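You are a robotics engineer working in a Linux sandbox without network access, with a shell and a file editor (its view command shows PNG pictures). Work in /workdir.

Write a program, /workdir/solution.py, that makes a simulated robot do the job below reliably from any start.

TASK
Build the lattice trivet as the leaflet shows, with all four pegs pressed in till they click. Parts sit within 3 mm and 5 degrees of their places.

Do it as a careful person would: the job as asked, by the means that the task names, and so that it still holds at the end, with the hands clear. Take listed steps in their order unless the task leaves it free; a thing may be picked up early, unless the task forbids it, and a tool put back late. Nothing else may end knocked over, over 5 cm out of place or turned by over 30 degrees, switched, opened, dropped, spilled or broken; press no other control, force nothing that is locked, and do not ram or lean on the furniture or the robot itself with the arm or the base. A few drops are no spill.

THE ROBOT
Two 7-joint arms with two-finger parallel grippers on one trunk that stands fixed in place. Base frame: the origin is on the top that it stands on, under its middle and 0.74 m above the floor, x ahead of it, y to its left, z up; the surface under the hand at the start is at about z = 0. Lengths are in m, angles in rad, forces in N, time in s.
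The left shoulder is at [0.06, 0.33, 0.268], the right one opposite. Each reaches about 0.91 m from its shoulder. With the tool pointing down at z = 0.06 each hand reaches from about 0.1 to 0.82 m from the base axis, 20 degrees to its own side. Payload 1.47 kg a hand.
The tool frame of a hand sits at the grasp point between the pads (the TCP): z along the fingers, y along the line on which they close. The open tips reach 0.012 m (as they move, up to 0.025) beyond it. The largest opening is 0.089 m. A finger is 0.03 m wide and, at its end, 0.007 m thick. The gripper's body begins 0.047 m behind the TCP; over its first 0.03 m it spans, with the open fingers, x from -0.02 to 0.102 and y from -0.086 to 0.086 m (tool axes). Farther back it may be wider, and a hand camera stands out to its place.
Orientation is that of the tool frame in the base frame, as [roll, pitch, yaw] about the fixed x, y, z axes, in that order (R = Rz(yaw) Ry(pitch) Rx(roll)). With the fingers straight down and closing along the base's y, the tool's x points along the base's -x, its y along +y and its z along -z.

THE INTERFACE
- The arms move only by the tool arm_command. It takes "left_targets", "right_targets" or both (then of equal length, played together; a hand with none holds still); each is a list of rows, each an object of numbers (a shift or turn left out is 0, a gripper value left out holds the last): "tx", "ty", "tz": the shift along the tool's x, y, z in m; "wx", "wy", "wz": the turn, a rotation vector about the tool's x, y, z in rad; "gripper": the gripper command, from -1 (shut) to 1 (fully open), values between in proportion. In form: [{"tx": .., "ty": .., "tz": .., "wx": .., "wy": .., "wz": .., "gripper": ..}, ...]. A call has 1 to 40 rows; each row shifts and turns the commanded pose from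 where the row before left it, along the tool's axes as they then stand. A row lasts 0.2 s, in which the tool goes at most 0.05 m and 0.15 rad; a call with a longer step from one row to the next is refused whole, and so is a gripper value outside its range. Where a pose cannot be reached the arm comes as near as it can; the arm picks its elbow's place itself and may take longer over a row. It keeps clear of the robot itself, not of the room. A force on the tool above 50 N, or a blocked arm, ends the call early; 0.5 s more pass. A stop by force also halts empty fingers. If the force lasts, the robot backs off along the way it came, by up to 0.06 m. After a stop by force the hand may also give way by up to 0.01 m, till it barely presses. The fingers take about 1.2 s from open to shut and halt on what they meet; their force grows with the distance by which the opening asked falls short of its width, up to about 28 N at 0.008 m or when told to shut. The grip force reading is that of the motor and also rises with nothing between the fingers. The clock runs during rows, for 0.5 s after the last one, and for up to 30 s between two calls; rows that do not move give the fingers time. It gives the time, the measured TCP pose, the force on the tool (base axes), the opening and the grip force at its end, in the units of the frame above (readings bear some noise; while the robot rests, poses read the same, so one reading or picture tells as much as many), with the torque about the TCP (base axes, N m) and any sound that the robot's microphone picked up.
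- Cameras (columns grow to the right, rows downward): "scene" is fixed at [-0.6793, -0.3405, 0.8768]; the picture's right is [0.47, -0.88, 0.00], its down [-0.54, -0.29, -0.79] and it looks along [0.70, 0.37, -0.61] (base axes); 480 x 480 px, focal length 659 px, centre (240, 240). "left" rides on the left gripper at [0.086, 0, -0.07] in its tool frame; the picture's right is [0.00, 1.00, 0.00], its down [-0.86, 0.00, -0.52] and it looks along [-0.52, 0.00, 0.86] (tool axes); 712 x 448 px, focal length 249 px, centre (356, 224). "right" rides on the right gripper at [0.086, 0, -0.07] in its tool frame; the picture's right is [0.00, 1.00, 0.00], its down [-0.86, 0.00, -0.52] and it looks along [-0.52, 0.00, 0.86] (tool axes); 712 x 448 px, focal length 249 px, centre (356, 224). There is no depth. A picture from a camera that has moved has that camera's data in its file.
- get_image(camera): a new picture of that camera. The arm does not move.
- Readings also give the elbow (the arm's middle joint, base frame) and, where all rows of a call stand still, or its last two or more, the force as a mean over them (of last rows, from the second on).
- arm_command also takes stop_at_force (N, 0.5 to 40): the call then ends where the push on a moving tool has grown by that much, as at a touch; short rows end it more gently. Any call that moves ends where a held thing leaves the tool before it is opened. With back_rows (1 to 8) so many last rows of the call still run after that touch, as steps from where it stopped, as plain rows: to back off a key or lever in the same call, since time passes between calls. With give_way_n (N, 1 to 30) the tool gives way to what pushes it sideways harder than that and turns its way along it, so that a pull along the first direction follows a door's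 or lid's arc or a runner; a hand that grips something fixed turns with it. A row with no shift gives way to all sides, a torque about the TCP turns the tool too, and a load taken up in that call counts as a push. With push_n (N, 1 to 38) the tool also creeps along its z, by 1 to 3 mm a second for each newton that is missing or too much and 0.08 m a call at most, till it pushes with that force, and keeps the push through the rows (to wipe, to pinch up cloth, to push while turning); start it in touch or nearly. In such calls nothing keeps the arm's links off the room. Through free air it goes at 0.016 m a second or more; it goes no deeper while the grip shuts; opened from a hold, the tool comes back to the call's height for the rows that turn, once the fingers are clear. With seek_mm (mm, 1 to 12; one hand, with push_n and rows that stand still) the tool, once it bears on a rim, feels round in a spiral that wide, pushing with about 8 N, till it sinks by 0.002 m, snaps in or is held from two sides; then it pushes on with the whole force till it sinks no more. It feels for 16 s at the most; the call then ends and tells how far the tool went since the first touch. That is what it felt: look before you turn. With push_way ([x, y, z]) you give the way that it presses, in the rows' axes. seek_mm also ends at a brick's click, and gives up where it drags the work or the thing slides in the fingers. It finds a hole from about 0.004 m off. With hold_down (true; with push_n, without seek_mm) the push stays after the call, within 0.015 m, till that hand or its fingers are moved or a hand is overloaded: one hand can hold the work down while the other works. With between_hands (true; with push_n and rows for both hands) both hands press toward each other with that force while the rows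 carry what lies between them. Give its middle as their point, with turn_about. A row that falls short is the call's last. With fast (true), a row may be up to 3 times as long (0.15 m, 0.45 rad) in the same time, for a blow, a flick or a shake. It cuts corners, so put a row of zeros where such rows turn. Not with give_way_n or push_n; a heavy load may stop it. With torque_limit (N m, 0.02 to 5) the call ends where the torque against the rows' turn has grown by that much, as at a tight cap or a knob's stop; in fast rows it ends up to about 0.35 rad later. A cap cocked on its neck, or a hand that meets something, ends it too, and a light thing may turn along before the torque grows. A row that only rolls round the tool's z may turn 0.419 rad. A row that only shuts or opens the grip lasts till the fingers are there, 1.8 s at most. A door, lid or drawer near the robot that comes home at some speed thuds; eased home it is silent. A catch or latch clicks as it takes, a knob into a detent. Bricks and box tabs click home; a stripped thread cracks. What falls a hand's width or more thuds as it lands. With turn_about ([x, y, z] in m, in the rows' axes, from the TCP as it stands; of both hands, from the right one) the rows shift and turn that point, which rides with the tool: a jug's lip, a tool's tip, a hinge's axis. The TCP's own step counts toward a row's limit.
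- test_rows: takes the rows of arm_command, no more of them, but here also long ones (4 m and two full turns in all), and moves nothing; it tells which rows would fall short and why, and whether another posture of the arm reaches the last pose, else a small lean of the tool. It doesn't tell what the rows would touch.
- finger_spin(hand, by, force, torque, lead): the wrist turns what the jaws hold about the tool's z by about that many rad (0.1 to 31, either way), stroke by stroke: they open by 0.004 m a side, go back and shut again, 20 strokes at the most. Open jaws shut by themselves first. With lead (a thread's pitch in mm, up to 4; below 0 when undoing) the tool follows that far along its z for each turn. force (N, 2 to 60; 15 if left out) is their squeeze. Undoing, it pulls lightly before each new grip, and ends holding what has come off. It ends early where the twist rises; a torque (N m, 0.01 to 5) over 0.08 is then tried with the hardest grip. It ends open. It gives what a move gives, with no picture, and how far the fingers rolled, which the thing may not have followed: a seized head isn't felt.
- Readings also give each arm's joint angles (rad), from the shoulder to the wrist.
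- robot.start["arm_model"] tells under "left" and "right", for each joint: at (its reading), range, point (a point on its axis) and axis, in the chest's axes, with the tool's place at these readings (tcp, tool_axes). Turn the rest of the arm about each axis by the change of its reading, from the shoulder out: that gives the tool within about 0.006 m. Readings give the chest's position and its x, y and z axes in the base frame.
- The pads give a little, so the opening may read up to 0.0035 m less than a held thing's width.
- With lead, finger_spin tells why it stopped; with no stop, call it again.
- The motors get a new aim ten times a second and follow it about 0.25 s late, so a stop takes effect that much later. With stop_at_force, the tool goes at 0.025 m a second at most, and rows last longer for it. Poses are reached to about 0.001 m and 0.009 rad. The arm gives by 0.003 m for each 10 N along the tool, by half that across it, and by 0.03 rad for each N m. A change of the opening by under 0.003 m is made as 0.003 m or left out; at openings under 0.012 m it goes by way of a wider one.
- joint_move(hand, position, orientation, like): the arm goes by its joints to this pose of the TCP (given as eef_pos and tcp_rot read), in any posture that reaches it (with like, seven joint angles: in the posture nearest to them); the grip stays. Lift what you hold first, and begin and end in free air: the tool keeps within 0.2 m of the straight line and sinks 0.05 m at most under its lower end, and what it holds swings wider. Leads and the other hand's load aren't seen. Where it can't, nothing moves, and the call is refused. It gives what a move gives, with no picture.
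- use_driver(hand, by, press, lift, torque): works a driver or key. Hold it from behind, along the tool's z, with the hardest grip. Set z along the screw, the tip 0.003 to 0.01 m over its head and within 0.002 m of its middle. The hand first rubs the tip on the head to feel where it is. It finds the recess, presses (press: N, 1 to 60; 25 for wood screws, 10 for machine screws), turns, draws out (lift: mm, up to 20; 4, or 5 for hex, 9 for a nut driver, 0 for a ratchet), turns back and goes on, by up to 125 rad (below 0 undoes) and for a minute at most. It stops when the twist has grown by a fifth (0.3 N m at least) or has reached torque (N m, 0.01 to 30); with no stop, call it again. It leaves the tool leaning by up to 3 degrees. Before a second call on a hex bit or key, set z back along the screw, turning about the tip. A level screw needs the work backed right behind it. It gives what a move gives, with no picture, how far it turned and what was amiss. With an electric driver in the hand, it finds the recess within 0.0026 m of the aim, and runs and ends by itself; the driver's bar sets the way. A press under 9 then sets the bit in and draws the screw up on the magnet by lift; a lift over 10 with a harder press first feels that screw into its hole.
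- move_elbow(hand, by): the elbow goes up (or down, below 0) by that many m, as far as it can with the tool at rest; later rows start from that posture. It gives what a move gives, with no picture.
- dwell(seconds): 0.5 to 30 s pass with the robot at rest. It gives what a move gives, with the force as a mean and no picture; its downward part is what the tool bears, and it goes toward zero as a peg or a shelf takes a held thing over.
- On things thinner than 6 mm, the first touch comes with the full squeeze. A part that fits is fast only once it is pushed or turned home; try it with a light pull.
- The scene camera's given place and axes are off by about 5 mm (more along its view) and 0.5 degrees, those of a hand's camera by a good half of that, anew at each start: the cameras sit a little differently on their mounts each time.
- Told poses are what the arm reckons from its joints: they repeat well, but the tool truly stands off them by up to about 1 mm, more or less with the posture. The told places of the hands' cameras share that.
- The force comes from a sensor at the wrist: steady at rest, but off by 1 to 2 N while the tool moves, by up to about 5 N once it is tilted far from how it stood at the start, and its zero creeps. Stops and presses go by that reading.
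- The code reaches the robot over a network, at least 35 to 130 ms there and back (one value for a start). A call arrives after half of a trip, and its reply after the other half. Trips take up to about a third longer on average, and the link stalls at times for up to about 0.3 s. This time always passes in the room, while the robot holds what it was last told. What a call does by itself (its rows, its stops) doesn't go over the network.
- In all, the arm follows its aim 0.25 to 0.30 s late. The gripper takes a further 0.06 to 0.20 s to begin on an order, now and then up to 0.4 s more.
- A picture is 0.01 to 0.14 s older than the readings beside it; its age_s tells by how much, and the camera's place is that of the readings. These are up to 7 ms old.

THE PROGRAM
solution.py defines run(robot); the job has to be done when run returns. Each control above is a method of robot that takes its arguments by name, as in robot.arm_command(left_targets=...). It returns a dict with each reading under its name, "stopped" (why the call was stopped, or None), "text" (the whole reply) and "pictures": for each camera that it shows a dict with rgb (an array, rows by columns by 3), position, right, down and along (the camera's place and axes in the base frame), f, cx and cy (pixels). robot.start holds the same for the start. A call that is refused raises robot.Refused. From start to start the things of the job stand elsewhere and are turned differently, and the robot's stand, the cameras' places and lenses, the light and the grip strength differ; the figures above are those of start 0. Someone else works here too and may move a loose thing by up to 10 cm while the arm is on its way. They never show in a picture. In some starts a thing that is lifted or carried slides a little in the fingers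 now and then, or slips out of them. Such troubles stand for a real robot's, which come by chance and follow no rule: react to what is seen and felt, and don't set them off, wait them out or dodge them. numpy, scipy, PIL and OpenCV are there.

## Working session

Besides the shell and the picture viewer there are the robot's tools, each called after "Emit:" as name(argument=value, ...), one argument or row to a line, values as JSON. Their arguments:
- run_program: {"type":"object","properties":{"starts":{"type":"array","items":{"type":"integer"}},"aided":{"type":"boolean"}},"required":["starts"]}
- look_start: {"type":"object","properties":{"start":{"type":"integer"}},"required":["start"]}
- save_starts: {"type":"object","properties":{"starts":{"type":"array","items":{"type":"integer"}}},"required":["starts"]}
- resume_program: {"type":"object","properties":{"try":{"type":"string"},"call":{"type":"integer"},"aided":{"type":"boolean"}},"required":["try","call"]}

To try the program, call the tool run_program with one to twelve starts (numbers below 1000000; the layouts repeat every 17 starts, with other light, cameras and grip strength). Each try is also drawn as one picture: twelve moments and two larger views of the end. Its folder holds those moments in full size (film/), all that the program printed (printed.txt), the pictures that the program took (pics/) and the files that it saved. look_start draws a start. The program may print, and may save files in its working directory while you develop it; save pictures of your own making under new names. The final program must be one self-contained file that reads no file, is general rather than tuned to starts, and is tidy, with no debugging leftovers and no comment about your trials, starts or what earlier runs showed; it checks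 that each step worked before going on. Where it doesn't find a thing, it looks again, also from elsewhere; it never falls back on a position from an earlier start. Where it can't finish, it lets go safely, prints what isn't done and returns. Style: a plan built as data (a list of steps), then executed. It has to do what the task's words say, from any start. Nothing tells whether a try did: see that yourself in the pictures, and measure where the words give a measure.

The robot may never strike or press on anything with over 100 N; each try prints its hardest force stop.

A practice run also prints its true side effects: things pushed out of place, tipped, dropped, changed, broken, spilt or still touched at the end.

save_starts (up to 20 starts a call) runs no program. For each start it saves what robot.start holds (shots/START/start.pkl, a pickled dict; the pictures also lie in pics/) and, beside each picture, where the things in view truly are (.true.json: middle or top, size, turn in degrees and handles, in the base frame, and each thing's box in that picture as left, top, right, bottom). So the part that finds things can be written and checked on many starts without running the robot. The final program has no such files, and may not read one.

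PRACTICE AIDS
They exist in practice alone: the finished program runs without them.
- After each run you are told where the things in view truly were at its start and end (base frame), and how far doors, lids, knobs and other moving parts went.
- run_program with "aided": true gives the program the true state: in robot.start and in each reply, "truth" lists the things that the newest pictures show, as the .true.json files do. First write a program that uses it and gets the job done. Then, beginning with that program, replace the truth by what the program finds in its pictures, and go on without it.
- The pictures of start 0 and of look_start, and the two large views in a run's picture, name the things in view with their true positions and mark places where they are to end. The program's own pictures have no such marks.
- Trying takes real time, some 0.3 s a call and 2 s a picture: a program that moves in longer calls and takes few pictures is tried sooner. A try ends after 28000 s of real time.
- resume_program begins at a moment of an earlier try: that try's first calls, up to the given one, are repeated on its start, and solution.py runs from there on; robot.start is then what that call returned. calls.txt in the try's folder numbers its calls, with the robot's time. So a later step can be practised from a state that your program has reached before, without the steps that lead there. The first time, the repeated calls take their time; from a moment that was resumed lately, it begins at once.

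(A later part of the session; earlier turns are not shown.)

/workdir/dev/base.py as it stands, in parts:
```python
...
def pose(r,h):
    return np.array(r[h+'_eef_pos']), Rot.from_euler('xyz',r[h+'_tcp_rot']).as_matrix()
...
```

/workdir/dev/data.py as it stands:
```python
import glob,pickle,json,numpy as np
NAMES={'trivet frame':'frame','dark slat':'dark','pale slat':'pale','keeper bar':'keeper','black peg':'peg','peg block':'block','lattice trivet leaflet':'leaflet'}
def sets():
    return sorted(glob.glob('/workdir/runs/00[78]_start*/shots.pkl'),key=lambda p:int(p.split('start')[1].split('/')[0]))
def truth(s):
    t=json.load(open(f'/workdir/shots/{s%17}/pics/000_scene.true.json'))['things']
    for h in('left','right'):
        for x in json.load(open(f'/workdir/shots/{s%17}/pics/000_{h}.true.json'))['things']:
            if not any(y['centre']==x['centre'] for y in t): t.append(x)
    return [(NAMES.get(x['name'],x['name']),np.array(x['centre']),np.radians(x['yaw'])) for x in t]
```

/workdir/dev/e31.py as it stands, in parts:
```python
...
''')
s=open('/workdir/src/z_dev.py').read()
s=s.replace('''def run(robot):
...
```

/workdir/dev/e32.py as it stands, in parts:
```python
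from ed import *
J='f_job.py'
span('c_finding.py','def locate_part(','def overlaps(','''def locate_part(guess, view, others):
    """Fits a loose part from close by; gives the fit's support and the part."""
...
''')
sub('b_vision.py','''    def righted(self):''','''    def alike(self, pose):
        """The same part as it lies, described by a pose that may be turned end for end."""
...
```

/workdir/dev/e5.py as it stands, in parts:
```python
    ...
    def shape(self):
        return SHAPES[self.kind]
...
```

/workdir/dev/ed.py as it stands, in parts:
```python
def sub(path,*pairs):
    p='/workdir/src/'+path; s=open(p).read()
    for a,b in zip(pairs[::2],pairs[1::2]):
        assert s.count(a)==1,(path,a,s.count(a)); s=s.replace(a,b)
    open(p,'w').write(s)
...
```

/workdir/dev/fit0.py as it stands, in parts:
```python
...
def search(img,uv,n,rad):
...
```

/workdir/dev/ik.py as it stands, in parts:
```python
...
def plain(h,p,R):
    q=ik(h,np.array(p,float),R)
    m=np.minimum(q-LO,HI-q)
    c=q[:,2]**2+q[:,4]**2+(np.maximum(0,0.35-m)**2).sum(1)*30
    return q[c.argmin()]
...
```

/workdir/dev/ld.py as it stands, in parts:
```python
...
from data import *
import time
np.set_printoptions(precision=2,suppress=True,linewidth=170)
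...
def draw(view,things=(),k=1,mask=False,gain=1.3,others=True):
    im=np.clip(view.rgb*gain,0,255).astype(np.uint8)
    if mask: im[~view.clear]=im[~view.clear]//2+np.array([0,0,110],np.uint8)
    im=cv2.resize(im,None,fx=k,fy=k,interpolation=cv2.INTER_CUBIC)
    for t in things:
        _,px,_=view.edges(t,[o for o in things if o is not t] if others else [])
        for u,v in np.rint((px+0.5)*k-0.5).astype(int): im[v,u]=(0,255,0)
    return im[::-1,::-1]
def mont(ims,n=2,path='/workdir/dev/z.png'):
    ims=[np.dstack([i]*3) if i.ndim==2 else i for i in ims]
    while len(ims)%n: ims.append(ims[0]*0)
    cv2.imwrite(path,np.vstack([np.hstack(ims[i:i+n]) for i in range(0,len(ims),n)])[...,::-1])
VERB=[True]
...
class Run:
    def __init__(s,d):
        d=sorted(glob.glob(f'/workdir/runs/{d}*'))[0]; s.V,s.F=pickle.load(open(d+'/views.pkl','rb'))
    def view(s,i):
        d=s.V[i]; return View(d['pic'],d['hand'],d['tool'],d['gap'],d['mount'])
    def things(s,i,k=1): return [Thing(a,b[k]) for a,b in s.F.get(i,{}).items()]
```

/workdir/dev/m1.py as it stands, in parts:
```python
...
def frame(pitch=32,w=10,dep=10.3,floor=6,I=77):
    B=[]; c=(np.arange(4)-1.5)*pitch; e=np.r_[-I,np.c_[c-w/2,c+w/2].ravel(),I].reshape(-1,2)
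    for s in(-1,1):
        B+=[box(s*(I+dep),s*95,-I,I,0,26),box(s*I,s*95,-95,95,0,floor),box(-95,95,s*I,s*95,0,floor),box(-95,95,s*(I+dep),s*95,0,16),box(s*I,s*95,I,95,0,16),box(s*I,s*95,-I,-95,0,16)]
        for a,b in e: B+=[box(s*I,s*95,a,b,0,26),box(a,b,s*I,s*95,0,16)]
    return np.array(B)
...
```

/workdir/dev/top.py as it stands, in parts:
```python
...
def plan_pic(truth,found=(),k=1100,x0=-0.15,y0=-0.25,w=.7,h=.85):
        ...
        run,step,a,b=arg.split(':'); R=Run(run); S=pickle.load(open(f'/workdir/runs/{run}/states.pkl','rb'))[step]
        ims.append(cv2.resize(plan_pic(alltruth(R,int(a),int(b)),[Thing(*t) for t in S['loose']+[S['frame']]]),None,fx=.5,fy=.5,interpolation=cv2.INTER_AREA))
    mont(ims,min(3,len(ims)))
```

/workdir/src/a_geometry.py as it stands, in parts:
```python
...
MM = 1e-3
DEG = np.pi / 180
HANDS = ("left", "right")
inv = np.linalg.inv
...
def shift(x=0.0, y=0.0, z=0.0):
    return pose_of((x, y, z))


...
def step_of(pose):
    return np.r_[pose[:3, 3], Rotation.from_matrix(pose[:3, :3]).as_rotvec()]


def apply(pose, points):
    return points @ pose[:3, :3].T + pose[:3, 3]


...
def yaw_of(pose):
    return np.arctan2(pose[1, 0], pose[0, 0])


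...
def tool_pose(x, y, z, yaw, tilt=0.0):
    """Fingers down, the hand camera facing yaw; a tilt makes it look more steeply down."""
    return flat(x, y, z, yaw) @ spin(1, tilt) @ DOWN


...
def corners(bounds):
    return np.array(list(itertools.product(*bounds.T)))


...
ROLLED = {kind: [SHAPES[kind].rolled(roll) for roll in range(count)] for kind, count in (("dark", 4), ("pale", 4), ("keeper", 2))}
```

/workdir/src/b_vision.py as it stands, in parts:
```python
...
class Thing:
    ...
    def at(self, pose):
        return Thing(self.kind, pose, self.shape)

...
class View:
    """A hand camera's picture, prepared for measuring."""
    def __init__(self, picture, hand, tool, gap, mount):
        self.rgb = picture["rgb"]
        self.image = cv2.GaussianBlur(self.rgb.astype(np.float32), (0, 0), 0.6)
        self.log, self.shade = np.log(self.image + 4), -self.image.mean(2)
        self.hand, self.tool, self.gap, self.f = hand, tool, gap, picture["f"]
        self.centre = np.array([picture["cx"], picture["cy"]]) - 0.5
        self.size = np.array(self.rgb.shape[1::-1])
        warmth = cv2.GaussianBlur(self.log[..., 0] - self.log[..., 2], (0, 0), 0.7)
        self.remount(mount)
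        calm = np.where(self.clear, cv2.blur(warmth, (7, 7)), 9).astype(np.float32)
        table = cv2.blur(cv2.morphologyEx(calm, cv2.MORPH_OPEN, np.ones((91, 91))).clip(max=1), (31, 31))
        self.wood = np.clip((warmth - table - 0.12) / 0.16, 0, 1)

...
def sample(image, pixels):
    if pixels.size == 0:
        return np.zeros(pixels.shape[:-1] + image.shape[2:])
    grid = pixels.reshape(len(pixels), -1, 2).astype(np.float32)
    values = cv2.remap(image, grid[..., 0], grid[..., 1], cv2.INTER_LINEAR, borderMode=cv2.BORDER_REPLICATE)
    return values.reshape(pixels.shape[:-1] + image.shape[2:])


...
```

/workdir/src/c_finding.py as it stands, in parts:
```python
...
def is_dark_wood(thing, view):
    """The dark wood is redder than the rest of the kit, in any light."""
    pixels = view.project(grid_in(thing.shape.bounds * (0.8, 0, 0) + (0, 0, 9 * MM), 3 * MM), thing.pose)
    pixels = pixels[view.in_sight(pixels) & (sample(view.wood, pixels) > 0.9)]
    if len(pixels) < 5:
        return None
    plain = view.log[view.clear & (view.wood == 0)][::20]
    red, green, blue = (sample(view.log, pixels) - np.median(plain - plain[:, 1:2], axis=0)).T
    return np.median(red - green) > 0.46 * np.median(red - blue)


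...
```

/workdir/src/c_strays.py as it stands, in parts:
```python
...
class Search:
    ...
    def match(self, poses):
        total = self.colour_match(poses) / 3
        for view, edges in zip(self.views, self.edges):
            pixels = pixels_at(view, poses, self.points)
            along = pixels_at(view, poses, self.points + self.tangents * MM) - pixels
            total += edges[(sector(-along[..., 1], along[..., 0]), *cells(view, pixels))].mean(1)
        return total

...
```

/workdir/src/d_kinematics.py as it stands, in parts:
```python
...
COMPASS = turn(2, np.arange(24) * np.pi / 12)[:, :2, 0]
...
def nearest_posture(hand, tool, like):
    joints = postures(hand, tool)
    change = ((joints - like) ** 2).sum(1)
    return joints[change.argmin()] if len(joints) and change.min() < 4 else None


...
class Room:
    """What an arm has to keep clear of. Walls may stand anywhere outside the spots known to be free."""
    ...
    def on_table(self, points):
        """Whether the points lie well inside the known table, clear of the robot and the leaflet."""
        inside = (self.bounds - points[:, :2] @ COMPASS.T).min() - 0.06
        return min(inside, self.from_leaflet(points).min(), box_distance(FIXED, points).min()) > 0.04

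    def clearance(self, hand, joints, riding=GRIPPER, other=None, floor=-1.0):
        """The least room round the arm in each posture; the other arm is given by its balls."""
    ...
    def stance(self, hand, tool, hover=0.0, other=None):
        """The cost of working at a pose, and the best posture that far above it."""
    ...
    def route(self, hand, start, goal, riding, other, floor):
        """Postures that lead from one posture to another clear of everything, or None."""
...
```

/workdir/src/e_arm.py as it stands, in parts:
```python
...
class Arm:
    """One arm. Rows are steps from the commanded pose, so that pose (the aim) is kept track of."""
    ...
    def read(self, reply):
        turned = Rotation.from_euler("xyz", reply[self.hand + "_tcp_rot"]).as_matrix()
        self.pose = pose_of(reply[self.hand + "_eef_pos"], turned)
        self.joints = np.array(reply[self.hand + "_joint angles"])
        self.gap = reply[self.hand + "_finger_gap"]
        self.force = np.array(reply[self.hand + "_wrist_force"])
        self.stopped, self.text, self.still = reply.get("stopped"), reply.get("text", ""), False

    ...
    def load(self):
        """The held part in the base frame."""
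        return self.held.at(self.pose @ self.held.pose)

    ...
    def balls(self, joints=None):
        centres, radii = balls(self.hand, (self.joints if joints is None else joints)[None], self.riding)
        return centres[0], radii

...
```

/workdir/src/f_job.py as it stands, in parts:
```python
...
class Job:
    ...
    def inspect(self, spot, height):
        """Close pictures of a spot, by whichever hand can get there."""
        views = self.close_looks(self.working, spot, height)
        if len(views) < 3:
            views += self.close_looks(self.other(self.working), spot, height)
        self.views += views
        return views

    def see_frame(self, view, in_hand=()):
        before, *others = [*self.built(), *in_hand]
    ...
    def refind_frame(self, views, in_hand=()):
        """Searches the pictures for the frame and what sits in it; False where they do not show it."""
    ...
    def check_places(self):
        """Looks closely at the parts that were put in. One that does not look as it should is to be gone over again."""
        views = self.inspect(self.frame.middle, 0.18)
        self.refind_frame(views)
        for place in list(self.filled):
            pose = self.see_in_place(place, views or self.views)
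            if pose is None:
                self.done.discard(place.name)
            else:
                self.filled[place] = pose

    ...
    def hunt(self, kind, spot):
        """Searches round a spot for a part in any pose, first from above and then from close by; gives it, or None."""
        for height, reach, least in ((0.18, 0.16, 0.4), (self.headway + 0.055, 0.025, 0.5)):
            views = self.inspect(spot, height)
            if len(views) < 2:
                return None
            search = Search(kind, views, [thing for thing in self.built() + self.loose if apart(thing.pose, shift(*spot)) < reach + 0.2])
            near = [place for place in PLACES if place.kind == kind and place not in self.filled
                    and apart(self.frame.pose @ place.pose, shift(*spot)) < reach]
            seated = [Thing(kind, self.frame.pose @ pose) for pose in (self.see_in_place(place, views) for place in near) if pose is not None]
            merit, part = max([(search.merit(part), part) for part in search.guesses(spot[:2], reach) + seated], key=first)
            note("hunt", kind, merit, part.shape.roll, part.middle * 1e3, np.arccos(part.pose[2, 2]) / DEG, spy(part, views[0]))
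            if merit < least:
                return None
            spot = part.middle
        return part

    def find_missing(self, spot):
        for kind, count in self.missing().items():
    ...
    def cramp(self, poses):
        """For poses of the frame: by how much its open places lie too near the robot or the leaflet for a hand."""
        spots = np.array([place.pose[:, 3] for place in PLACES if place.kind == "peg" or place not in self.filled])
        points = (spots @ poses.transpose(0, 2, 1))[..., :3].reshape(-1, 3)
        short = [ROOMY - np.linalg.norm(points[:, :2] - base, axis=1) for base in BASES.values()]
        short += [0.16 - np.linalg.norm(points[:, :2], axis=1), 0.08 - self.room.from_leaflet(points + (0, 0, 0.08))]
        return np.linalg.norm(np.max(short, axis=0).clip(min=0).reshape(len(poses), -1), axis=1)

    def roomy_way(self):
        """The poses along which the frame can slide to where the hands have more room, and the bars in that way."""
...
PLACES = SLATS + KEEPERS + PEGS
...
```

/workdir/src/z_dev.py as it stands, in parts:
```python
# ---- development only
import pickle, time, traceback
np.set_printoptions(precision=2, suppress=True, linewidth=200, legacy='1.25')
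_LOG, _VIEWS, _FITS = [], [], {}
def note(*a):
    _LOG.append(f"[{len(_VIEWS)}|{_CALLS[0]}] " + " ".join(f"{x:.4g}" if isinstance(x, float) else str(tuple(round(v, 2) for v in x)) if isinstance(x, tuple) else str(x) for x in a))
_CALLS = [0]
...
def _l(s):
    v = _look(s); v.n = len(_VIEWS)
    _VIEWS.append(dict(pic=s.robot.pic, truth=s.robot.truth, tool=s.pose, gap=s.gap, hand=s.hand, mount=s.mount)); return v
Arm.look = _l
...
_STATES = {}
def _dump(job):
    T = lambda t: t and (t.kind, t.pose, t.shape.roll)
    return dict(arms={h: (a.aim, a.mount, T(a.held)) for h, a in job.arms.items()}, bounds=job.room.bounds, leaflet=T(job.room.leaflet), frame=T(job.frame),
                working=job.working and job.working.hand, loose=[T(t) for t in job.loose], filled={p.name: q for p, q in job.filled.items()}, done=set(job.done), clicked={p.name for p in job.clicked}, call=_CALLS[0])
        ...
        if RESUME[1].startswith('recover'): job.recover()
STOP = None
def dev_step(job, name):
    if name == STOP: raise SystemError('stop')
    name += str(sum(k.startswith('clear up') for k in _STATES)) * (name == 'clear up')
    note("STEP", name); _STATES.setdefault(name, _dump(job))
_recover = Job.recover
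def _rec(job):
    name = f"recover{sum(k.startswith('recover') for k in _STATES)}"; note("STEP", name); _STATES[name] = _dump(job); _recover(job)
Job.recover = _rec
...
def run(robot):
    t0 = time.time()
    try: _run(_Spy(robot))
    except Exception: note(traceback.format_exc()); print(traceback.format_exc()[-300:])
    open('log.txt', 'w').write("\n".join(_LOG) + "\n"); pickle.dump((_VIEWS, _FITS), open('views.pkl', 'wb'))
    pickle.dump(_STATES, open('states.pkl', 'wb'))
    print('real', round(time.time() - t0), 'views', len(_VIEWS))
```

```bash
cd /workdir/dev && python - <<'E'
from ed import *
sub('b_vision.py',
'''        self.rgb = picture["rgb"]
        self.image = cv2.GaussianBlur(self.rgb.astype(np.float32), (0, 0), 0.6)
        self.log, self.shade = np.log(self.image + 4), -self.image.mean(2)
''','''        self.rgb = picture["rgb"]
        self.image = cv2.GaussianBlur(self.rgb.astype(np.float32), (0, 0), 0.6)
        self.shade = -self.image.mean(2)
''',
'''cv2.GaussianBlur(self.log[..., 0] - self.log[..., 2], (0, 0), 0.7)''','''cv2.GaussianBlur(np.log((self.image[..., 0] + 4) / (self.image[..., 2] + 4)), (0, 0), 0.7)''')
sub('c_finding.py',
'''    plain = view.log[view.clear & (view.wood == 0)][::20]
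    red, green, blue = (sample(view.log, pixels) - np.median(plain - plain[:, 1:2], axis=0)).T
''','''    plain = np.log(view.image[view.clear & (view.wood == 0)][::20] + 4)
    red, green, blue = (np.log(sample(view.image, pixels) + 4) - np.median(plain - plain[:, 1:2], axis=0)).T
''')
sub('f_job.py',
'''        self.views += views
        return views

    def see_frame''','''        return views

    def see_frame''',
'''        views = self.inspect(self.frame.middle, 0.18)
        self.refind_frame(views)
''','''        views = self.inspect(self.frame.middle, 0.18)
        self.views += views
        self.refind_frame(views)
''',
'''            spot = part.middle
        return part
''','''            spot = part.middle
        self.views += views
        return part
''')
sub('z_dev.py',
'''    _LOG.append(f"[{len(_VIEWS)}|{_CALLS[0]}] " + " ".join(f"{x:.4g}" if isinstance(x, float) else str(tuple(round(v, 2) for v in x)) if isinstance(x, tuple) else str(x) for x in a))''',
'''    open('log.txt', 'a').write(f"[{len(_VIEWS)}|{_CALLS[0]}] " + " ".join(f"{x:.4g}" if isinstance(x, float) else str(tuple(round(v, 2) for v in x)) if isinstance(x, tuple) else str(x) for x in a) + "\\n")''',
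'''    _VIEWS.append(dict(pic=s.robot.pic, truth=s.robot.truth, tool=s.pose, gap=s.gap, hand=s.hand, mount=s.mount)); return v''',
'''    pic = dict(s.robot.pic); pic['rgb'] = cv2.imencode('.png', pic['rgb'])[1]
    pickle.dump(dict(pic=pic, truth=s.robot.truth, tool=s.pose, gap=s.gap, hand=s.hand, mount=s.mount), open('views2.pkl', 'ab'))
    _VIEWS.append(dict(truth=s.robot.truth)); return v''',
'''    note("STEP", name); _STATES.setdefault(name, _dump(job))''',
'''    note("STEP", name); _STATES.setdefault(name, _dump(job)); _save()''',
'''_STATES[name] = _dump(job); _recover(job)''','''_STATES[name] = _dump(job); _save(); _recover(job)''',
'''STOP = None
''','''STOP = None
def _save():
    pickle.dump(_FITS, open('fits.pkl', 'wb')); pickle.dump(_STATES, open('states.pkl', 'wb'))
''',
'''    open('log.txt', 'w').write("\\n".join(_LOG) + "\\n"); pickle.dump((_VIEWS, _FITS), open('views.pkl', 'wb'))
    pickle.dump(_STATES, open('states.pkl', 'wb'))
    print('real', round(time.time() - t0), 'views', len(_VIEWS))''',
'''    _save()
    print('real', round(time.time() - t0), 'views', len(_VIEWS), 'MB', resource.getrusage(0).ru_maxrss // 1024, 'cpu', round(time.process_time()))''',
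'import pickle, time, traceback','import pickle, time, traceback, resource')
s=open('ld.py').read()
s=s.replace('''s.V,s.F=pickle.load(open(d+'/views.pkl','rb'))''','''s.dir=d
        if os.path.exists(d+'/views.pkl'): s.V,s.F=pickle.load(open(d+'/views.pkl','rb')); return
        s.F=pickle.load(open(d+'/fits.pkl','rb')); s.V=[]; f=open(d+'/views2.pkl','rb')
        while f.peek(1): s.V.append(pickle.load(f))
    def job(s,name,call=None):
        d=pickle.load(open(s.dir+'/states.pkl','rb'))[name]; T=lambda t: t and Thing(t[0],t[1],ROLLED[t[0]][t[2]] if t[2:] and t[2] else None)
        job=Job.__new__(Job); job.arms={}; job.room=Room(); job.views=[]; job.tried=[]
        for h in HANDS:
            a=job.arms[h]=Arm.__new__(Arm); a.hand=h; a.aim=a.pose=d['arms'][h][0]; a.mount=d['arms'][h][1]; a.held=T(d['arms'][h][2]); a.gap=.02
            a.joints=job.room.stance(h,a.aim)[1]
        job.room.bounds,job.room.leaflet,job.frame,job.working=d['bounds'],T(d['leaflet']),T(d['frame']),job.arms[d['working']]
        job.loose,job.filled,job.done=[T(t) for t in d['loose']],{p:d['filled'][p.name] for p in PLACES if p.name in d['filled']},d['done']
        return job''').replace("d=s.V[i]; return View(d['pic'],","d=s.V[i]; pic=dict(d['pic'])\n        if pic['rgb'].ndim<3: pic['rgb']=cv2.imdecode(pic['rgb'],1)\n        return View(pic,").replace('import time','import time,os')
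open('ld.py','w').write(s)
s=open('top.py').read().replace("[Thing(*t) for t in S['loose']+[S['frame']]]","[Thing(*t[:2]) for t in S['loose']+[S['frame']]]")
open('top.py','w').write(s)
E
grep -n "\.log\b" ../src/*.py | grep -v np.log | head; ls ../runs/029_start12 | head -20; sh lg.sh 029_start12 'STEP|TROUBLE|room|found' | head -30
```

```text
calls.txt
film
film.png
log.txt
pics
printed.txt
solution.py
states.pkl
views.pkl
[0|0] STEP ready the hands
[0|2] STEP find the frame
[2|12] STEP calibrate the left hand
[6|33] STEP calibrate the right hand
[10|56] STEP find the parts
[13|65] found True {'dark': 1}
[16|74] found True {'dark': 1}
[19|85] found True {}
[19|85] STEP make room for the slats
[19|85] room [0.18] []
[19|85] STEP lay dark slat 1
[19|96] refused it found no way there; nothing moved
[19|99] refused it found no way there; nothing moved
[19|103] refused it found no way there; nothing moved
[27|174] STEP lay dark slat 2
[32|219] STEP lay dark slat 3
[39|282] TROUBLE the right arm fell short
[39|282] STEP recover0
[41|288] refused it found no way there; nothing moved
[41|290] refused it found no way there; nothing moved
[50|331] found True {}
[50|331] STEP make room for the slats
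[50|331] room [0.18] []
[50|331] STEP lay dark slat 3
[52|352] refused it found no way there; nothing moved
[52|354] refused it found no way there; nothing moved
[55|381] refused it found no way there; nothing moved
[55|383] refused it found no way there; nothing moved
[60|438] TROUBLE the right arm fell short
[60|438] STEP recover1
```

```bash
cd /workdir/dev && cat > x5.py <<'E'
from top import *
VERB[0]=True
R=Run('029_start12'); job=R.job('make room for the slats')
t=time.time(); way,bars=job.roomy_way(); print(time.time()-t, len(bars), step_of(inv(way[0])@way[-1])*1e3, job.cramp(np.array([way[0],way[-1]])))
im=plan_pic([],[job.frame]+job.loose+[job.frame.at(way[-1]),job.room.leaflet],k=800,x0=-.3,y0=-.45,w=1.1,h=1.2)
k,x0,y0,w,h=800,-.3,-.45,1.1,1.2
P=lambda p:np.c_[(y0+h-p[:,1])*k,(x0+w-p[:,0])*k].astype(np.int32)
for b in bars: cv2.fillConvexPoly(im,cv2.convexHull(P(apply(b.pose,corners(b.shape.bounds)))),(255,0,0))
g=np.array([[x,y,0] for x in np.arange(-.3,.8,.01) for y in np.arange(-.45,.75,.01)])
for p in g:
    if job.room.on_table(p[None]): cv2.circle(im,tuple(map(int,P(p[None])[0])),1,(0,160,0),-1)
mont([im],1)
E
python x5.py; ls ../runs/029_start12/film | head -3
```

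```text
2.6233482360839844 3 [-109.94  -20.35    0.16    0.18    0.12  139.63] [0.18 0.03]
00_0s.png
01_36s.png
02_60s.png
```

View /workdir/dev/z.png

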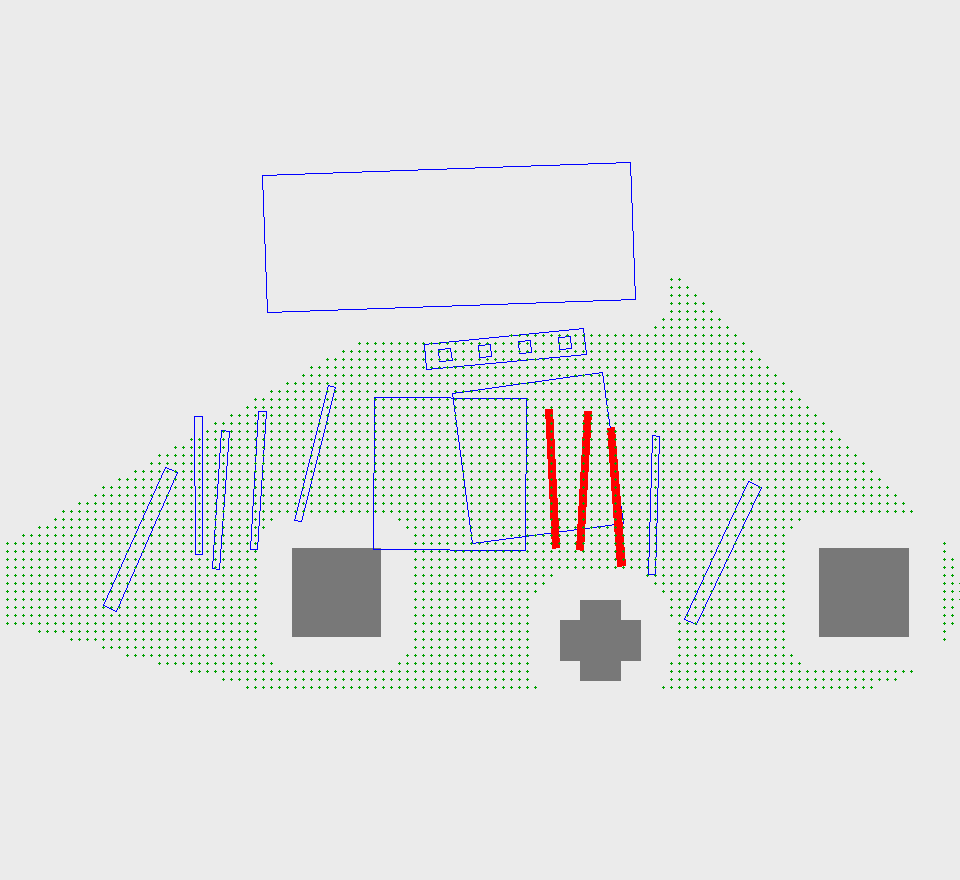

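```bash
cd /workdir/dev && python - <<'E'
from ld import *
R=Run('029_start12')
ims=[cv2.resize(draw(R.view(i)),None,fx=.7,fy=.7,interpolation=cv2.INTER_AREA) for i in (0,1,10,11,12,17)]
mont(ims,2)
E
ls ../runs/029_start12/film
```

```text
00_0s.png
01_36s.png
02_60s.png
03_114s.png
04_195s.png
05_245s.png
06_337s.png
07_419s.png
08_601s.png
09_835s.png
10_925s.png
11_1070s.png
```

View /workdir/dev/z.png

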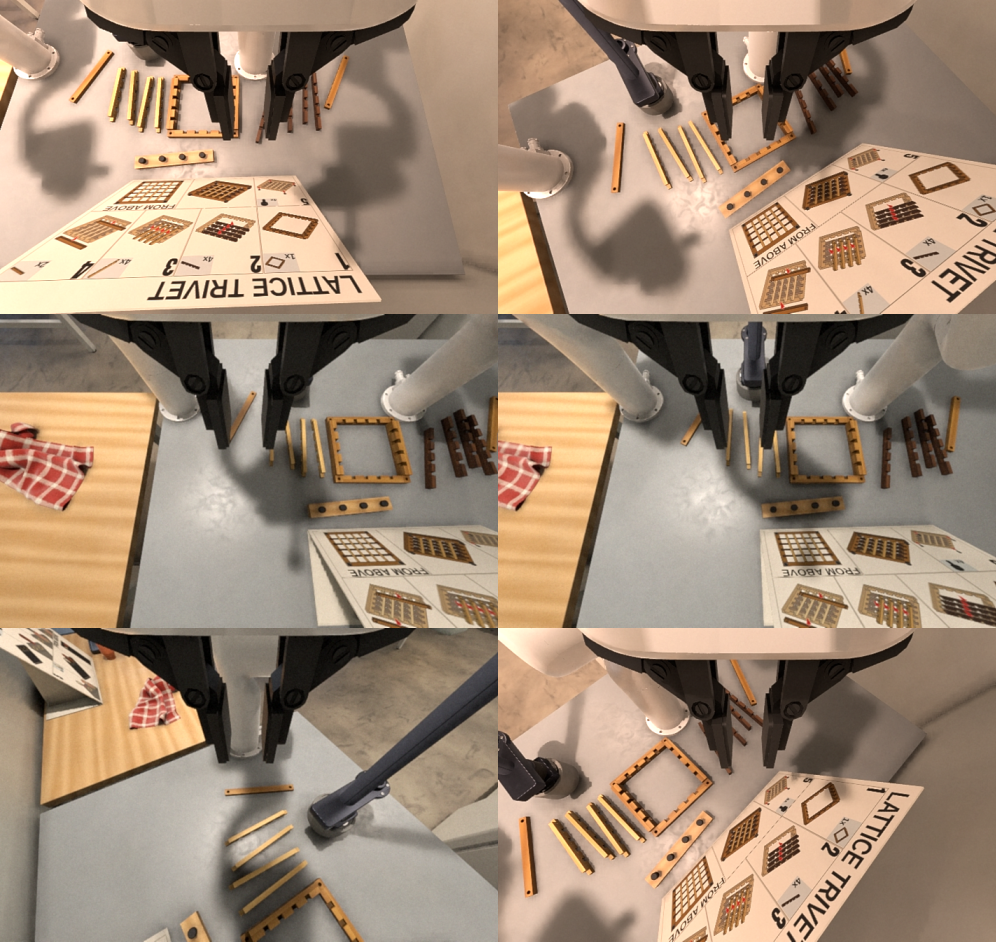

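View /workdir/runs/029_start12/film/00_0s.png

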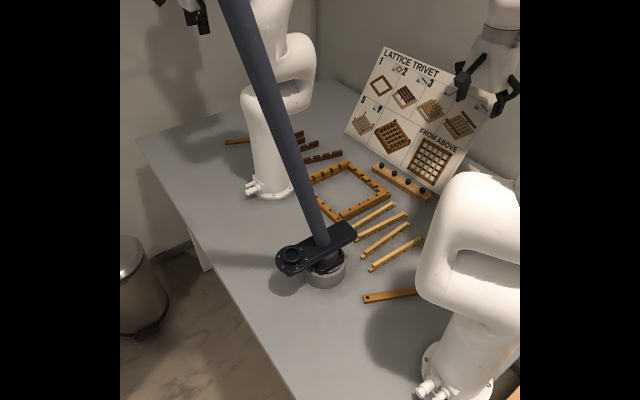

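```bash
cd /workdir/runs && for d in 0*; do [ -f $d/log.txt ] && grep -q "slipped out" $d/log.txt && { echo "== $d"; grep -B7 "slipped out" $d/log.txt | grep -E "STEP|held|slipped|!|jump|grip" | cut -c1-110 | tail -14; }; done 2>/dev/null | head -150
```

```text
(no output)
```

```bash
cd /workdir/runs && grep -H TROUBLE 0*/log.txt | grep -v chaos | sed 's/log.txt//' | cut -c1-130 | tail -70; grep -l "SLID" 0*/log.txt | wc -l
```

```text
028_start3/:[182|1004] TROUBLE no hand can carry the part
028_start5/:[94|706] TROUBLE the part is not to be seen in its place
028_start5/:[116|780] TROUBLE no hand can carry the part
028_start5/:[138|851] TROUBLE no hand can carry the part
028_start5/:[160|922] TROUBLE no hand can carry the part
028_start5/:[182|993] TROUBLE no hand can carry the part
028_start6/:[58|415] TROUBLE the part is not where it was
028_start6/:[73|494] TROUBLE the left arm stopped (left hand): the force on the tool passed its limit at 50 N (the readings are fr
028_start6/:[83|534] TROUBLE the part does not sit in its place
028_start6/:[93|574] TROUBLE the part does not sit in its place
028_start6/:[103|614] TROUBLE the part does not sit in its place
028_start6/:[113|654] TROUBLE the part does not sit in its place
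028_start8/:[56|422] TROUBLE the left arm stopped (left hand): the held thing left the tool; the commanded pose is now the measure
028_start8/:[66|462] TROUBLE the part does not sit in its place
028_start8/:[76|503] TROUBLE the part does not sit in its place
028_start8/:[86|544] TROUBLE the part does not sit in its place
028_start8/:[96|585] TROUBLE the part does not sit in its place
028_start9/:[72|534] TROUBLE the frame is not where it was
028_start9/:[98|681] TROUBLE the frame is not where it was
028_start9/:[111|744] TROUBLE the part is not to be seen in its place
028_start9/:[123|800] TROUBLE the peg does not go home
029_start12/:[39|282] TROUBLE the right arm fell short
029_start12/:[60|438] TROUBLE the right arm fell short
029_start12/:[77|572] TROUBLE the right arm fell short
029_start12/:[86|608] TROUBLE no hand can reach the part
029_start12/:[95|643] TROUBLE no hand can reach the part
029_start12/:[104|678] TROUBLE no hand can reach the part
029_start12/:[113|713] TROUBLE no hand can reach the part
029_start14/:[67|537] TROUBLE the part has turned in the fingers
029_start14/:[102|767] TROUBLE the part is not to be seen in its place
029_start3/:[76|590] TROUBLE the keeper's hole is not to be seen
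029_start3/:[88|647] TROUBLE the part does not sit in its place
029_start5/:[21|127] TROUBLE the left arm stopped (left hand): the held thing left the tool; the commanded pose is now the measure
029_start5/:[37|217] TROUBLE the left arm stopped in row 3 (left hand): the held thing left the tool; the commanded pose is now th
029_start6/:[43|323] TROUBLE the part does not sit in its place
029_start6/:[53|361] TROUBLE the part does not sit in its place
029_start6/:[63|399] TROUBLE the part does not sit in its place
029_start6/:[73|437] TROUBLE the part does not sit in its place
029_start6/:[83|475] TROUBLE the part does not sit in its place
029_start7/:[56|434] TROUBLE the left arm stopped (left hand): the held thing left the tool; the commanded pose is now the measure
029_start8/:[59|475] TROUBLE no hand can carry the part
029_start8/:[69|516] TROUBLE no hand can carry the part
029_start8/:[79|555] TROUBLE no hand can carry the part
029_start8/:[89|595] TROUBLE no hand can carry the part
029_start8/:[99|635] TROUBLE no hand can carry the part
030_start11/:[19|221] TROUBLE the hands cannot meet
030_start11/:[32|303] TROUBLE the hands cannot meet
030_start11/:[45|393] TROUBLE the hands cannot meet
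030_start11/:[58|478] TROUBLE the hands cannot meet
030_start11/:[71|569] TROUBLE the hands cannot meet
031_start11/:[24|223] TROUBLE the part is not where it was
032_start17/:[16|83] TROUBLE the right arm stopped (right hand): the held thing left the tool; the commanded pose is now the measu
032_start17/:[48|282] TROUBLE the left arm stopped (left hand): the held thing left the tool; the commanded pose is now the measur
032_start17/:[323|1684] TROUBLE the fingers did not close on the part
032_start17/:[338|1734] TROUBLE no hand can carry the part
032_start17/:[347|1765] TROUBLE no hand can carry the part
032_start17/:[356|1795] TROUBLE no hand can carry the part
032_start17/:[365|1824] TROUBLE no hand can carry the part
032_start17/:[374|1854] TROUBLE no hand can carry the part
032_start19/:[155|977] TROUBLE the part is not where it was
032_start26/:[18|96] TROUBLE the right arm stopped in row 7 (right hand): the held thing left the tool; the commanded pose is now 
032_start26/:[46|260] TROUBLE the left arm stopped (left hand): the held thing left the tool; the commanded pose is now the measur
032_start26/:[102|677] TROUBLE there is no free spot for the part
032_start26/:[136|842] TROUBLE the fingers met something beside the part
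032_start26/:[152|908] TROUBLE the fingers met something beside the part
032_start26/:[202|1184] TROUBLE no hand can carry the part
032_start26/:[211|1216] TROUBLE no hand can carry the part
032_start26/:[220|1245] TROUBLE no hand can carry the part
032_start26/:[229|1274] TROUBLE no hand can carry the part
032_start26/:[238|1303] TROUBLE no hand can carry the part
8
```

```bash
cd /workdir/runs && python - <<'E'
import glob,re
for d in sorted(glob.glob('0*/log.txt')):
    L=open(d).read().split('\n'); step=''
    for i,l in enumerate(L):
        if 'STEP' in l and 'recover' not in l: step=l.split('STEP')[1]
        if 'TROUBLE' in l and 'left the tool' in l or 'SLID' in l:
            j=max(k for k in range(i) if ' grip ' in L[k])
            c0=int(re.match(r'\[\d+\|(\d+)',L[j])[1]); c1=int(re.match(r'\[\d+\|(\d+)',l)[1])
            C=open(d.replace('log','calls')).read().split('\n')
            print(d[:-8],step,'SLID' if 'SLID' in l else 'OUT','calls after grip',c1-c0,'jumps',sum('jump' in x for x in L[j:i]), (re.search(r'! (\w+)',' '.join(L[i-3:i])) or [0,''])[1])
E
sed -n 78,86p 032_start17/calls.txt | cut -c1-200
```

```text
020_start0  lay dark slat 1 OUT calls after grip 15 jumps 1 
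020_start12  lay dark slat 1 OUT calls after grip 66 jumps 4 arm_command
025_start12  lay dark slat 2 SLID calls after grip 54 jumps 3 
025_start12  lay dark slat 2 SLID calls after grip 63 jumps 4 
025_start12  lay dark slat 3 SLID calls after grip 10 jumps 1 
025_start12  lay dark slat 3 SLID calls after grip 31 jumps 2 
025_start12  lay dark slat 4 SLID calls after grip 34 jumps 3 
025_start12  lay dark slat 4 SLID calls after grip 57 jumps 4 
025_start12  lay pale slat 1 SLID calls after grip 3 jumps 0 
025_start14  lay keeper 2 SLID calls after grip 7 jumps 0 
025_start14  lay keeper 2 SLID calls after grip 12 jumps 2 
025_start7  lay dark slat 2 SLID calls after grip 11 jumps 2 
025_start7  lay dark slat 4 SLID calls after grip 7 jumps 1 
025_start7  lay keeper 1 SLID calls after grip 3 jumps 0 
025_start7  press in peg 3 SLID calls after grip 10 jumps 1 
027_start14  lay dark slat 4 OUT calls after grip 5 jumps 1 joint_move
027_start7  lay dark slat 4 OUT calls after grip 17 jumps 1 
027_start7  lay keeper 1 OUT calls after grip 5 jumps 1 joint_move
027_start7  lay keeper 1 SLID calls after grip 15 jumps 1 
028_start15  start peg 3 SLID calls after grip 3 jumps 0 
028_start4  lay dark slat 4 SLID calls after grip 3 jumps 0 
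028_start4  lay keeper 2 SLID calls after grip 7 jumps 0 
028_start4  lay keeper 2 SLID calls after grip 14 jumps 3 
028_start8  lay keeper 1 OUT calls after grip 6 jumps 2 joint_move
029_start14  lay keeper 2 SLID calls after grip 7 jumps 0 
029_start5  lay dark slat 2 OUT calls after grip 5 jumps 1 joint_move
029_start5  lay dark slat 3 OUT calls after grip 1 jumps 0 arm_command
029_start7  lay keeper 1 OUT calls after grip 6 jumps 2 joint_move
032_start17  lay dark slat 1 OUT calls after grip 5 jumps 1 joint_move
032_start17  lay dark slat 4 OUT calls after grip 6 jumps 2 joint_move
032_start25  lay keeper 2 SLID calls after grip 3 jumps 0 
032_start25  lay keeper 2 SLID calls after grip 10 jumps 3 
032_start26  lay dark slat 1 OUT calls after grip 18 jumps 2 
032_start26  lay dark slat 4 OUT calls after grip 5 jumps 1 joint_move
78 117.4 s arm_command
79 118.6 s arm_command
80 119.7 s dwell
81 119.7 s get_image
82 120.0 s test_rows
83 121.7 s joint_move
84 122.8 s arm_command
85 123.9 s dwell
86 125.3 s arm_command
```

```bash
cd /workdir/dev && awk '/STEP lay keeper 2/{f=1} f' ../runs/032_start26/log.txt | head -60 | cut -c1-170 | grep -v stray; cat ../runs/032_start18/printed.txt | head -20
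```

```text
[100|639] STEP lay keeper 2
[100|639] plan [(7.7, 'r', 0, 0, False), (8.3, 'l', -32, 0, False), (8.5, 'l', 0, 0, False), (8.9, 'l', 32, 0, False)]
[100|642] jump right [0.2  0.16 0.13] [ 1.31  0.25 -0.01  2.03  0.    0.87  0.38] 0.04121
[100|643] jump right [ 0.1  -0.11  0.13] [ 1.04 -0.88  0.38  2.97  0.34  1.04  1.88] 0.01172
[100|644] jump right [ 0.   -0.11  0.07] [ 1.33 -0.71  0.68  3.04  0.61  0.79  2.18] 0.02449
[101|648] see keeper 0.9401 [18.4  -1.11  0.23  0.08 -5.72 -0.7 ] -0.002602
[101|653] grip 17.2 [ 0.48 -0.24 -0.25 -0.59  0.   -1.  ]
[102|656] held (0.94, 188) [-0.13  0.47  0.02  0.08 -0.88  4.  ] 17.2 T[-1. -0.  0.] tilt 0
[102|657] no way right 0.0004478 [0.33 0.06 0.05]
[102|658] no way right 0.2433 [0.33 0.06 0.05]
[102|660] refused it found no way there; nothing moved
[102|662] refused it found no way there; nothing moved
[102|663] no way right 0.0004485 [0.44 0.13 0.03]
[102|664] no way right 0.0002612 [0.44 0.13 0.03]
[102|665] no way right 0.0004844 [0.44 0.13 0.03]
[102|666] no way right 0.04182 [0.44 0.13 0.03]
[102|667] no way right 0.0003702 [0.44 0.13 0.03]
[102|668] no way right 0.0006798 [0.44 0.13 0.03]
[102|669] no way right 0.0004607 [0.47 0.13 0.03]
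[102|670] no way right 0.0002789 [0.47 0.13 0.03]
[102|671] no way right 0.000517 [0.47 0.13 0.03]
[102|672] no way right 0.02149 [0.47 0.13 0.03]
[102|673] no way right 0.0001506 [0.5  0.1  0.03]
[102|674] no way right 0.002693 [0.5  0.1  0.03]
[102|676] refused it found no way there; nothing moved
[102|677] no way right 0.09976 [ 0.17 -0.08  0.03]
[102|677] TROUBLE there is no free spot for the part
[102|677] STEP recover2
[103|680] refind 0.9701 [-2.46 -2.83 -0.67  0.76  2.43  5.16]
[103|682] jump right [ 0.09 -0.1   0.18] [ 1.09 -0.89  0.34  2.84  0.28  1.17  1.96] 0.003975
[103|683] jump right [ 0.24 -0.12  0.13] [ 1.06 -0.57 -0.21  2.83 -0.16  0.88  2.03] 0.05208
[103|684] jump right [ 0.17 -0.05  0.07] [ 1.21 -0.27 -0.01  2.83 -0.02  0.59  2.26] 0.05297
[104|687] held (0.95, 188) [-0.07  0.02  0.01  0.07 -0.63 -0.55] 17.2 T[ 0.  0. -1.] tilt 0
[104|690] put away [ 0.25  0.34  0.13 -1.91 -0.2  -4.33] [-0.2 -0.8  0.2]
[104|694] jump right [ 0.27 -0.05  0.14] [ 1.08 -0.27 -0.15  2.6  -0.07  0.81  2.03] 0.08365
[104|695] jump right [ 0.33 -0.13  0.36] [ 0.61 -0.65  0.1   2.3  -0.11  1.29  0.72] 0.01941
[105|698] jump right [ 0.33 -0.02  0.36] [ 0.83 -0.36  0.12  2.07 -0.18  1.27  0.98] 0.0142
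[106|701] jump right [ 0.21 -0.04  0.36] [ 1.07 -0.51  0.02  2.14  0.01  1.51  0.04] 0.01301
[107|704] jump right [ 0.32 -0.26  0.36] [ 0.29 -0.7  -0.02  2.26 -0.01  1.58 -1.2 ] 0.009249
[107|705] jump left [0.4  0.42 0.36] [-0.24 -0.68 -0.06  2.35  0.06  1.17 -0.3 ] 0.006103
[108|708] jump left [0.4  0.31 0.36] [ 0.07 -0.73  0.    2.38 -0.02  1.18  0.08] 0.005821
[109|711] jump left [0.32 0.12 0.36] [ 0.68 -0.75  0.02  2.39 -0.04  1.19  0.19] 0.005728
[110|713] refind 0.8679 [ 2.55  0.1   1.53 -1.8   0.29 -1.14]
[110|714] jump left [0.26 0.11 0.18] [ 0.83 -0.54 -0.01  2.68 -0.    1.   -1.39] 0.002297
[111|717] jump left [0.26 0.11 0.18] [ 0.82 -0.54  0.    2.68  0.    1.   -0.  ] 0.021
[112|720] jump left [0.26 0.11 0.18] [ 0.82 -0.54  0.01  2.68  0.    1.    1.39] 0.03986
[113|722] refind 0.7671 [ 0.42  2.96 -0.14  8.06 -5.27 -1.53]
[113|722] in place lay dark slat 1 0.7759 [-0.15  0.22  0.04 -0.1   0.03 -2.59]
[113|722] in place lay dark slat 2 0.6334 [ 0.04 -0.2   0.01 -0.4   0.07 -5.8 ]
[113|722] in place lay dark slat 3 0.7785 [-0.01  0.16  0.04 -0.11  0.03  0.86]
[113|722] in place lay dark slat 4 0.6166 [-0.22  0.21  0.05  0.33  0.    6.43]
[113|722] in place lay pale slat 1 0.8284 [-0.2   0.18 -0.01  0.08  0.01 -0.78]
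[113|722] in place lay pale slat 2 0.8207 [-0.37 -0.01  0.01  0.14 -0.04  0.65]
[113|722] in place lay pale slat 3 0.8573 [-0.24 -0.05  0.01  0.   -0.07 -1.76]
[113|722] in place lay pale slat 4 0.6344 [ 0.16  0.32 -0.03  0.22  0.03  0.42]
[113|722] in place lay keeper 1 0.652 [ 0.6   0.37 -0.04 -0.06 -0.04  2.06]
[113|722] found True {} []
[113|722] STEP clear up3
[113|722] STEP lay keeper 2
[113|722] plan [(2.9, 'l', 0, 0, False), (3.4, 'r', 0, 0, False), (3.5, 'l', 0, 0, False), (3.8, 'r', 0, 0, False)]
calibrate the right hand: the frame is not where it was
lay dark slat 3: the part has turned in the fingers
lay dark slat 3: chaos
lay dark slat 4: chaos
lay dark slat 4: the part has turned in the fingers
lay dark slat 4: the part has turned in the fingers
lay keeper 1: chaos
```

```bash
cd /workdir/dev && cat > x6.py <<'E'
from top import *
VERB[0]=True
R=Run('032_start26'); job=R.job('recover2'); a=job.arms['right']
print(a.pose[:3,3], yaw_of(a.pose)/DEG)
a.joints=nearest_posture('right',a.pose,np.array([1.33,-.71,.68,3.04,.61,.79,2.18])); print(a.joints)
other=job.arms['left'].balls(); fl=job.headway-11*MM
for z in (0,.02,.05,.12,.25):
    j=nearest_posture('right',shift(z=z)@a.pose,a.joints)
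    print(z,j, job.room.clearance('right',np.linspace(a.joints,j,7),a.riding,other,fl)*1e3)
goal=job.room.stance('right',tool_pose(.44,.13,.03,2.5),job.headway,other)[1]
print(goal, job.room.route('right',a.joints,goal,a.riding,other,fl))
E
python x6.py
```

```text
[-0.01 -0.1   0.07] -44.06032895798168
[ 1.31 -0.63  0.71  2.99  0.6   0.75  2.22]
0 [ 1.31 -0.63  0.71  2.99  0.6   0.75  2.22] [13.24 13.24 13.24 13.24 13.24 13.24 13.24]
0.02 [ 1.31 -0.72  0.67  2.97  0.57  0.86  2.22] [13.24 13.94 14.95 16.25 17.09 16.02 12.64]
0.05 [ 1.3  -0.82  0.62  2.92  0.53  1.    2.22] [13.24 14.83 16.11  8.13 -0.28 -7.05 -6.03]
0.12 [ 1.32 -0.92  0.48  2.78  0.4   1.25  2.26] [ 13.24  14.31  -4.94 -12.08   8.45  15.74   8.39]
0.25 [ 1.25 -0.91  0.37  2.41  0.29  1.6   2.26] [13.24 -4.14  0.06 -4.21 -1.39  9.62  1.22]
[ 0.91  0.6  -0.03  1.67  0.03  0.88  1.51] None
```

```bash
cd /workdir/dev && cat >> x6.py <<'E'
for far,z in ((.06,.01),(.1,.06),(.1,.2),(.04,.05),(.15,.01),(.15,.05)):
    out=[]
    for way in COMPASS[::2]:
        j=nearest_posture('right',shift(*(far*way),z)@a.pose,a.joints)
        if j is None: out.append(None); continue
        c=job.room.clearance('right',np.linspace(a.joints,j,15),a.riding,other,fl).min()*1e3
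        c2=job.room.clearance('right',np.linspace(j,goal,30),a.riding,other,fl).min()*1e3
        out.append((round(c),round(c2)))
    print(far,z,out)
print(a.load().pose[:3,3],yaw_of(a.load().pose)/DEG)
E
python x6.py | tail -7
```

```text
0.06 0.01 [(-12, -23), (-11, -30), (-18, -39), (-34, -59), (-26, -56), (-6, -61), (13, -57), (13, -54), (0, -52), (-22, -45), (-22, -37), (6, -20)]
0.1 0.06 [(-11, -6), (-18, -10), (-35, -25), (-57, -55), (-51, -61), (-17, -56), (13, -56), (-3, -55), (-49, -49), (-74, -74), (-73, -73), (-35, -35)]
0.1 0.2 [(-17, 4), (-21, -12), (-37, -3), (-52, -41), (-51, -61), (-25, -56), (3, -59), (-29, -49), (-65, -65), (-77, -77), (-66, -66), (-33, -33)]
0.04 0.05 [(-7, -27), (-17, -29), (-17, -37), (-17, -48), (-16, -47), (-1, -50), (8, -53), (8, -51), (-6, -51), (-20, -40), (-17, -32), (4, -23)]
0.15 0.01 [(-15, -6), (-24, 4), (-40, -11), (-59, -37), (-58, -65), (-35, -64), (-29, -62), (-9, -58), (-52, -57), None, None, (-88, -88)]
0.15 0.05 [(-14, -5), (-25, -5), (-40, -11), (-58, -42), (-58, -62), (-36, -66), (-29, -61), (-9, -61), (-62, -62), None, None, (-45, -45)]
[-0.01 -0.1   0.04] 136.11218538851824
```

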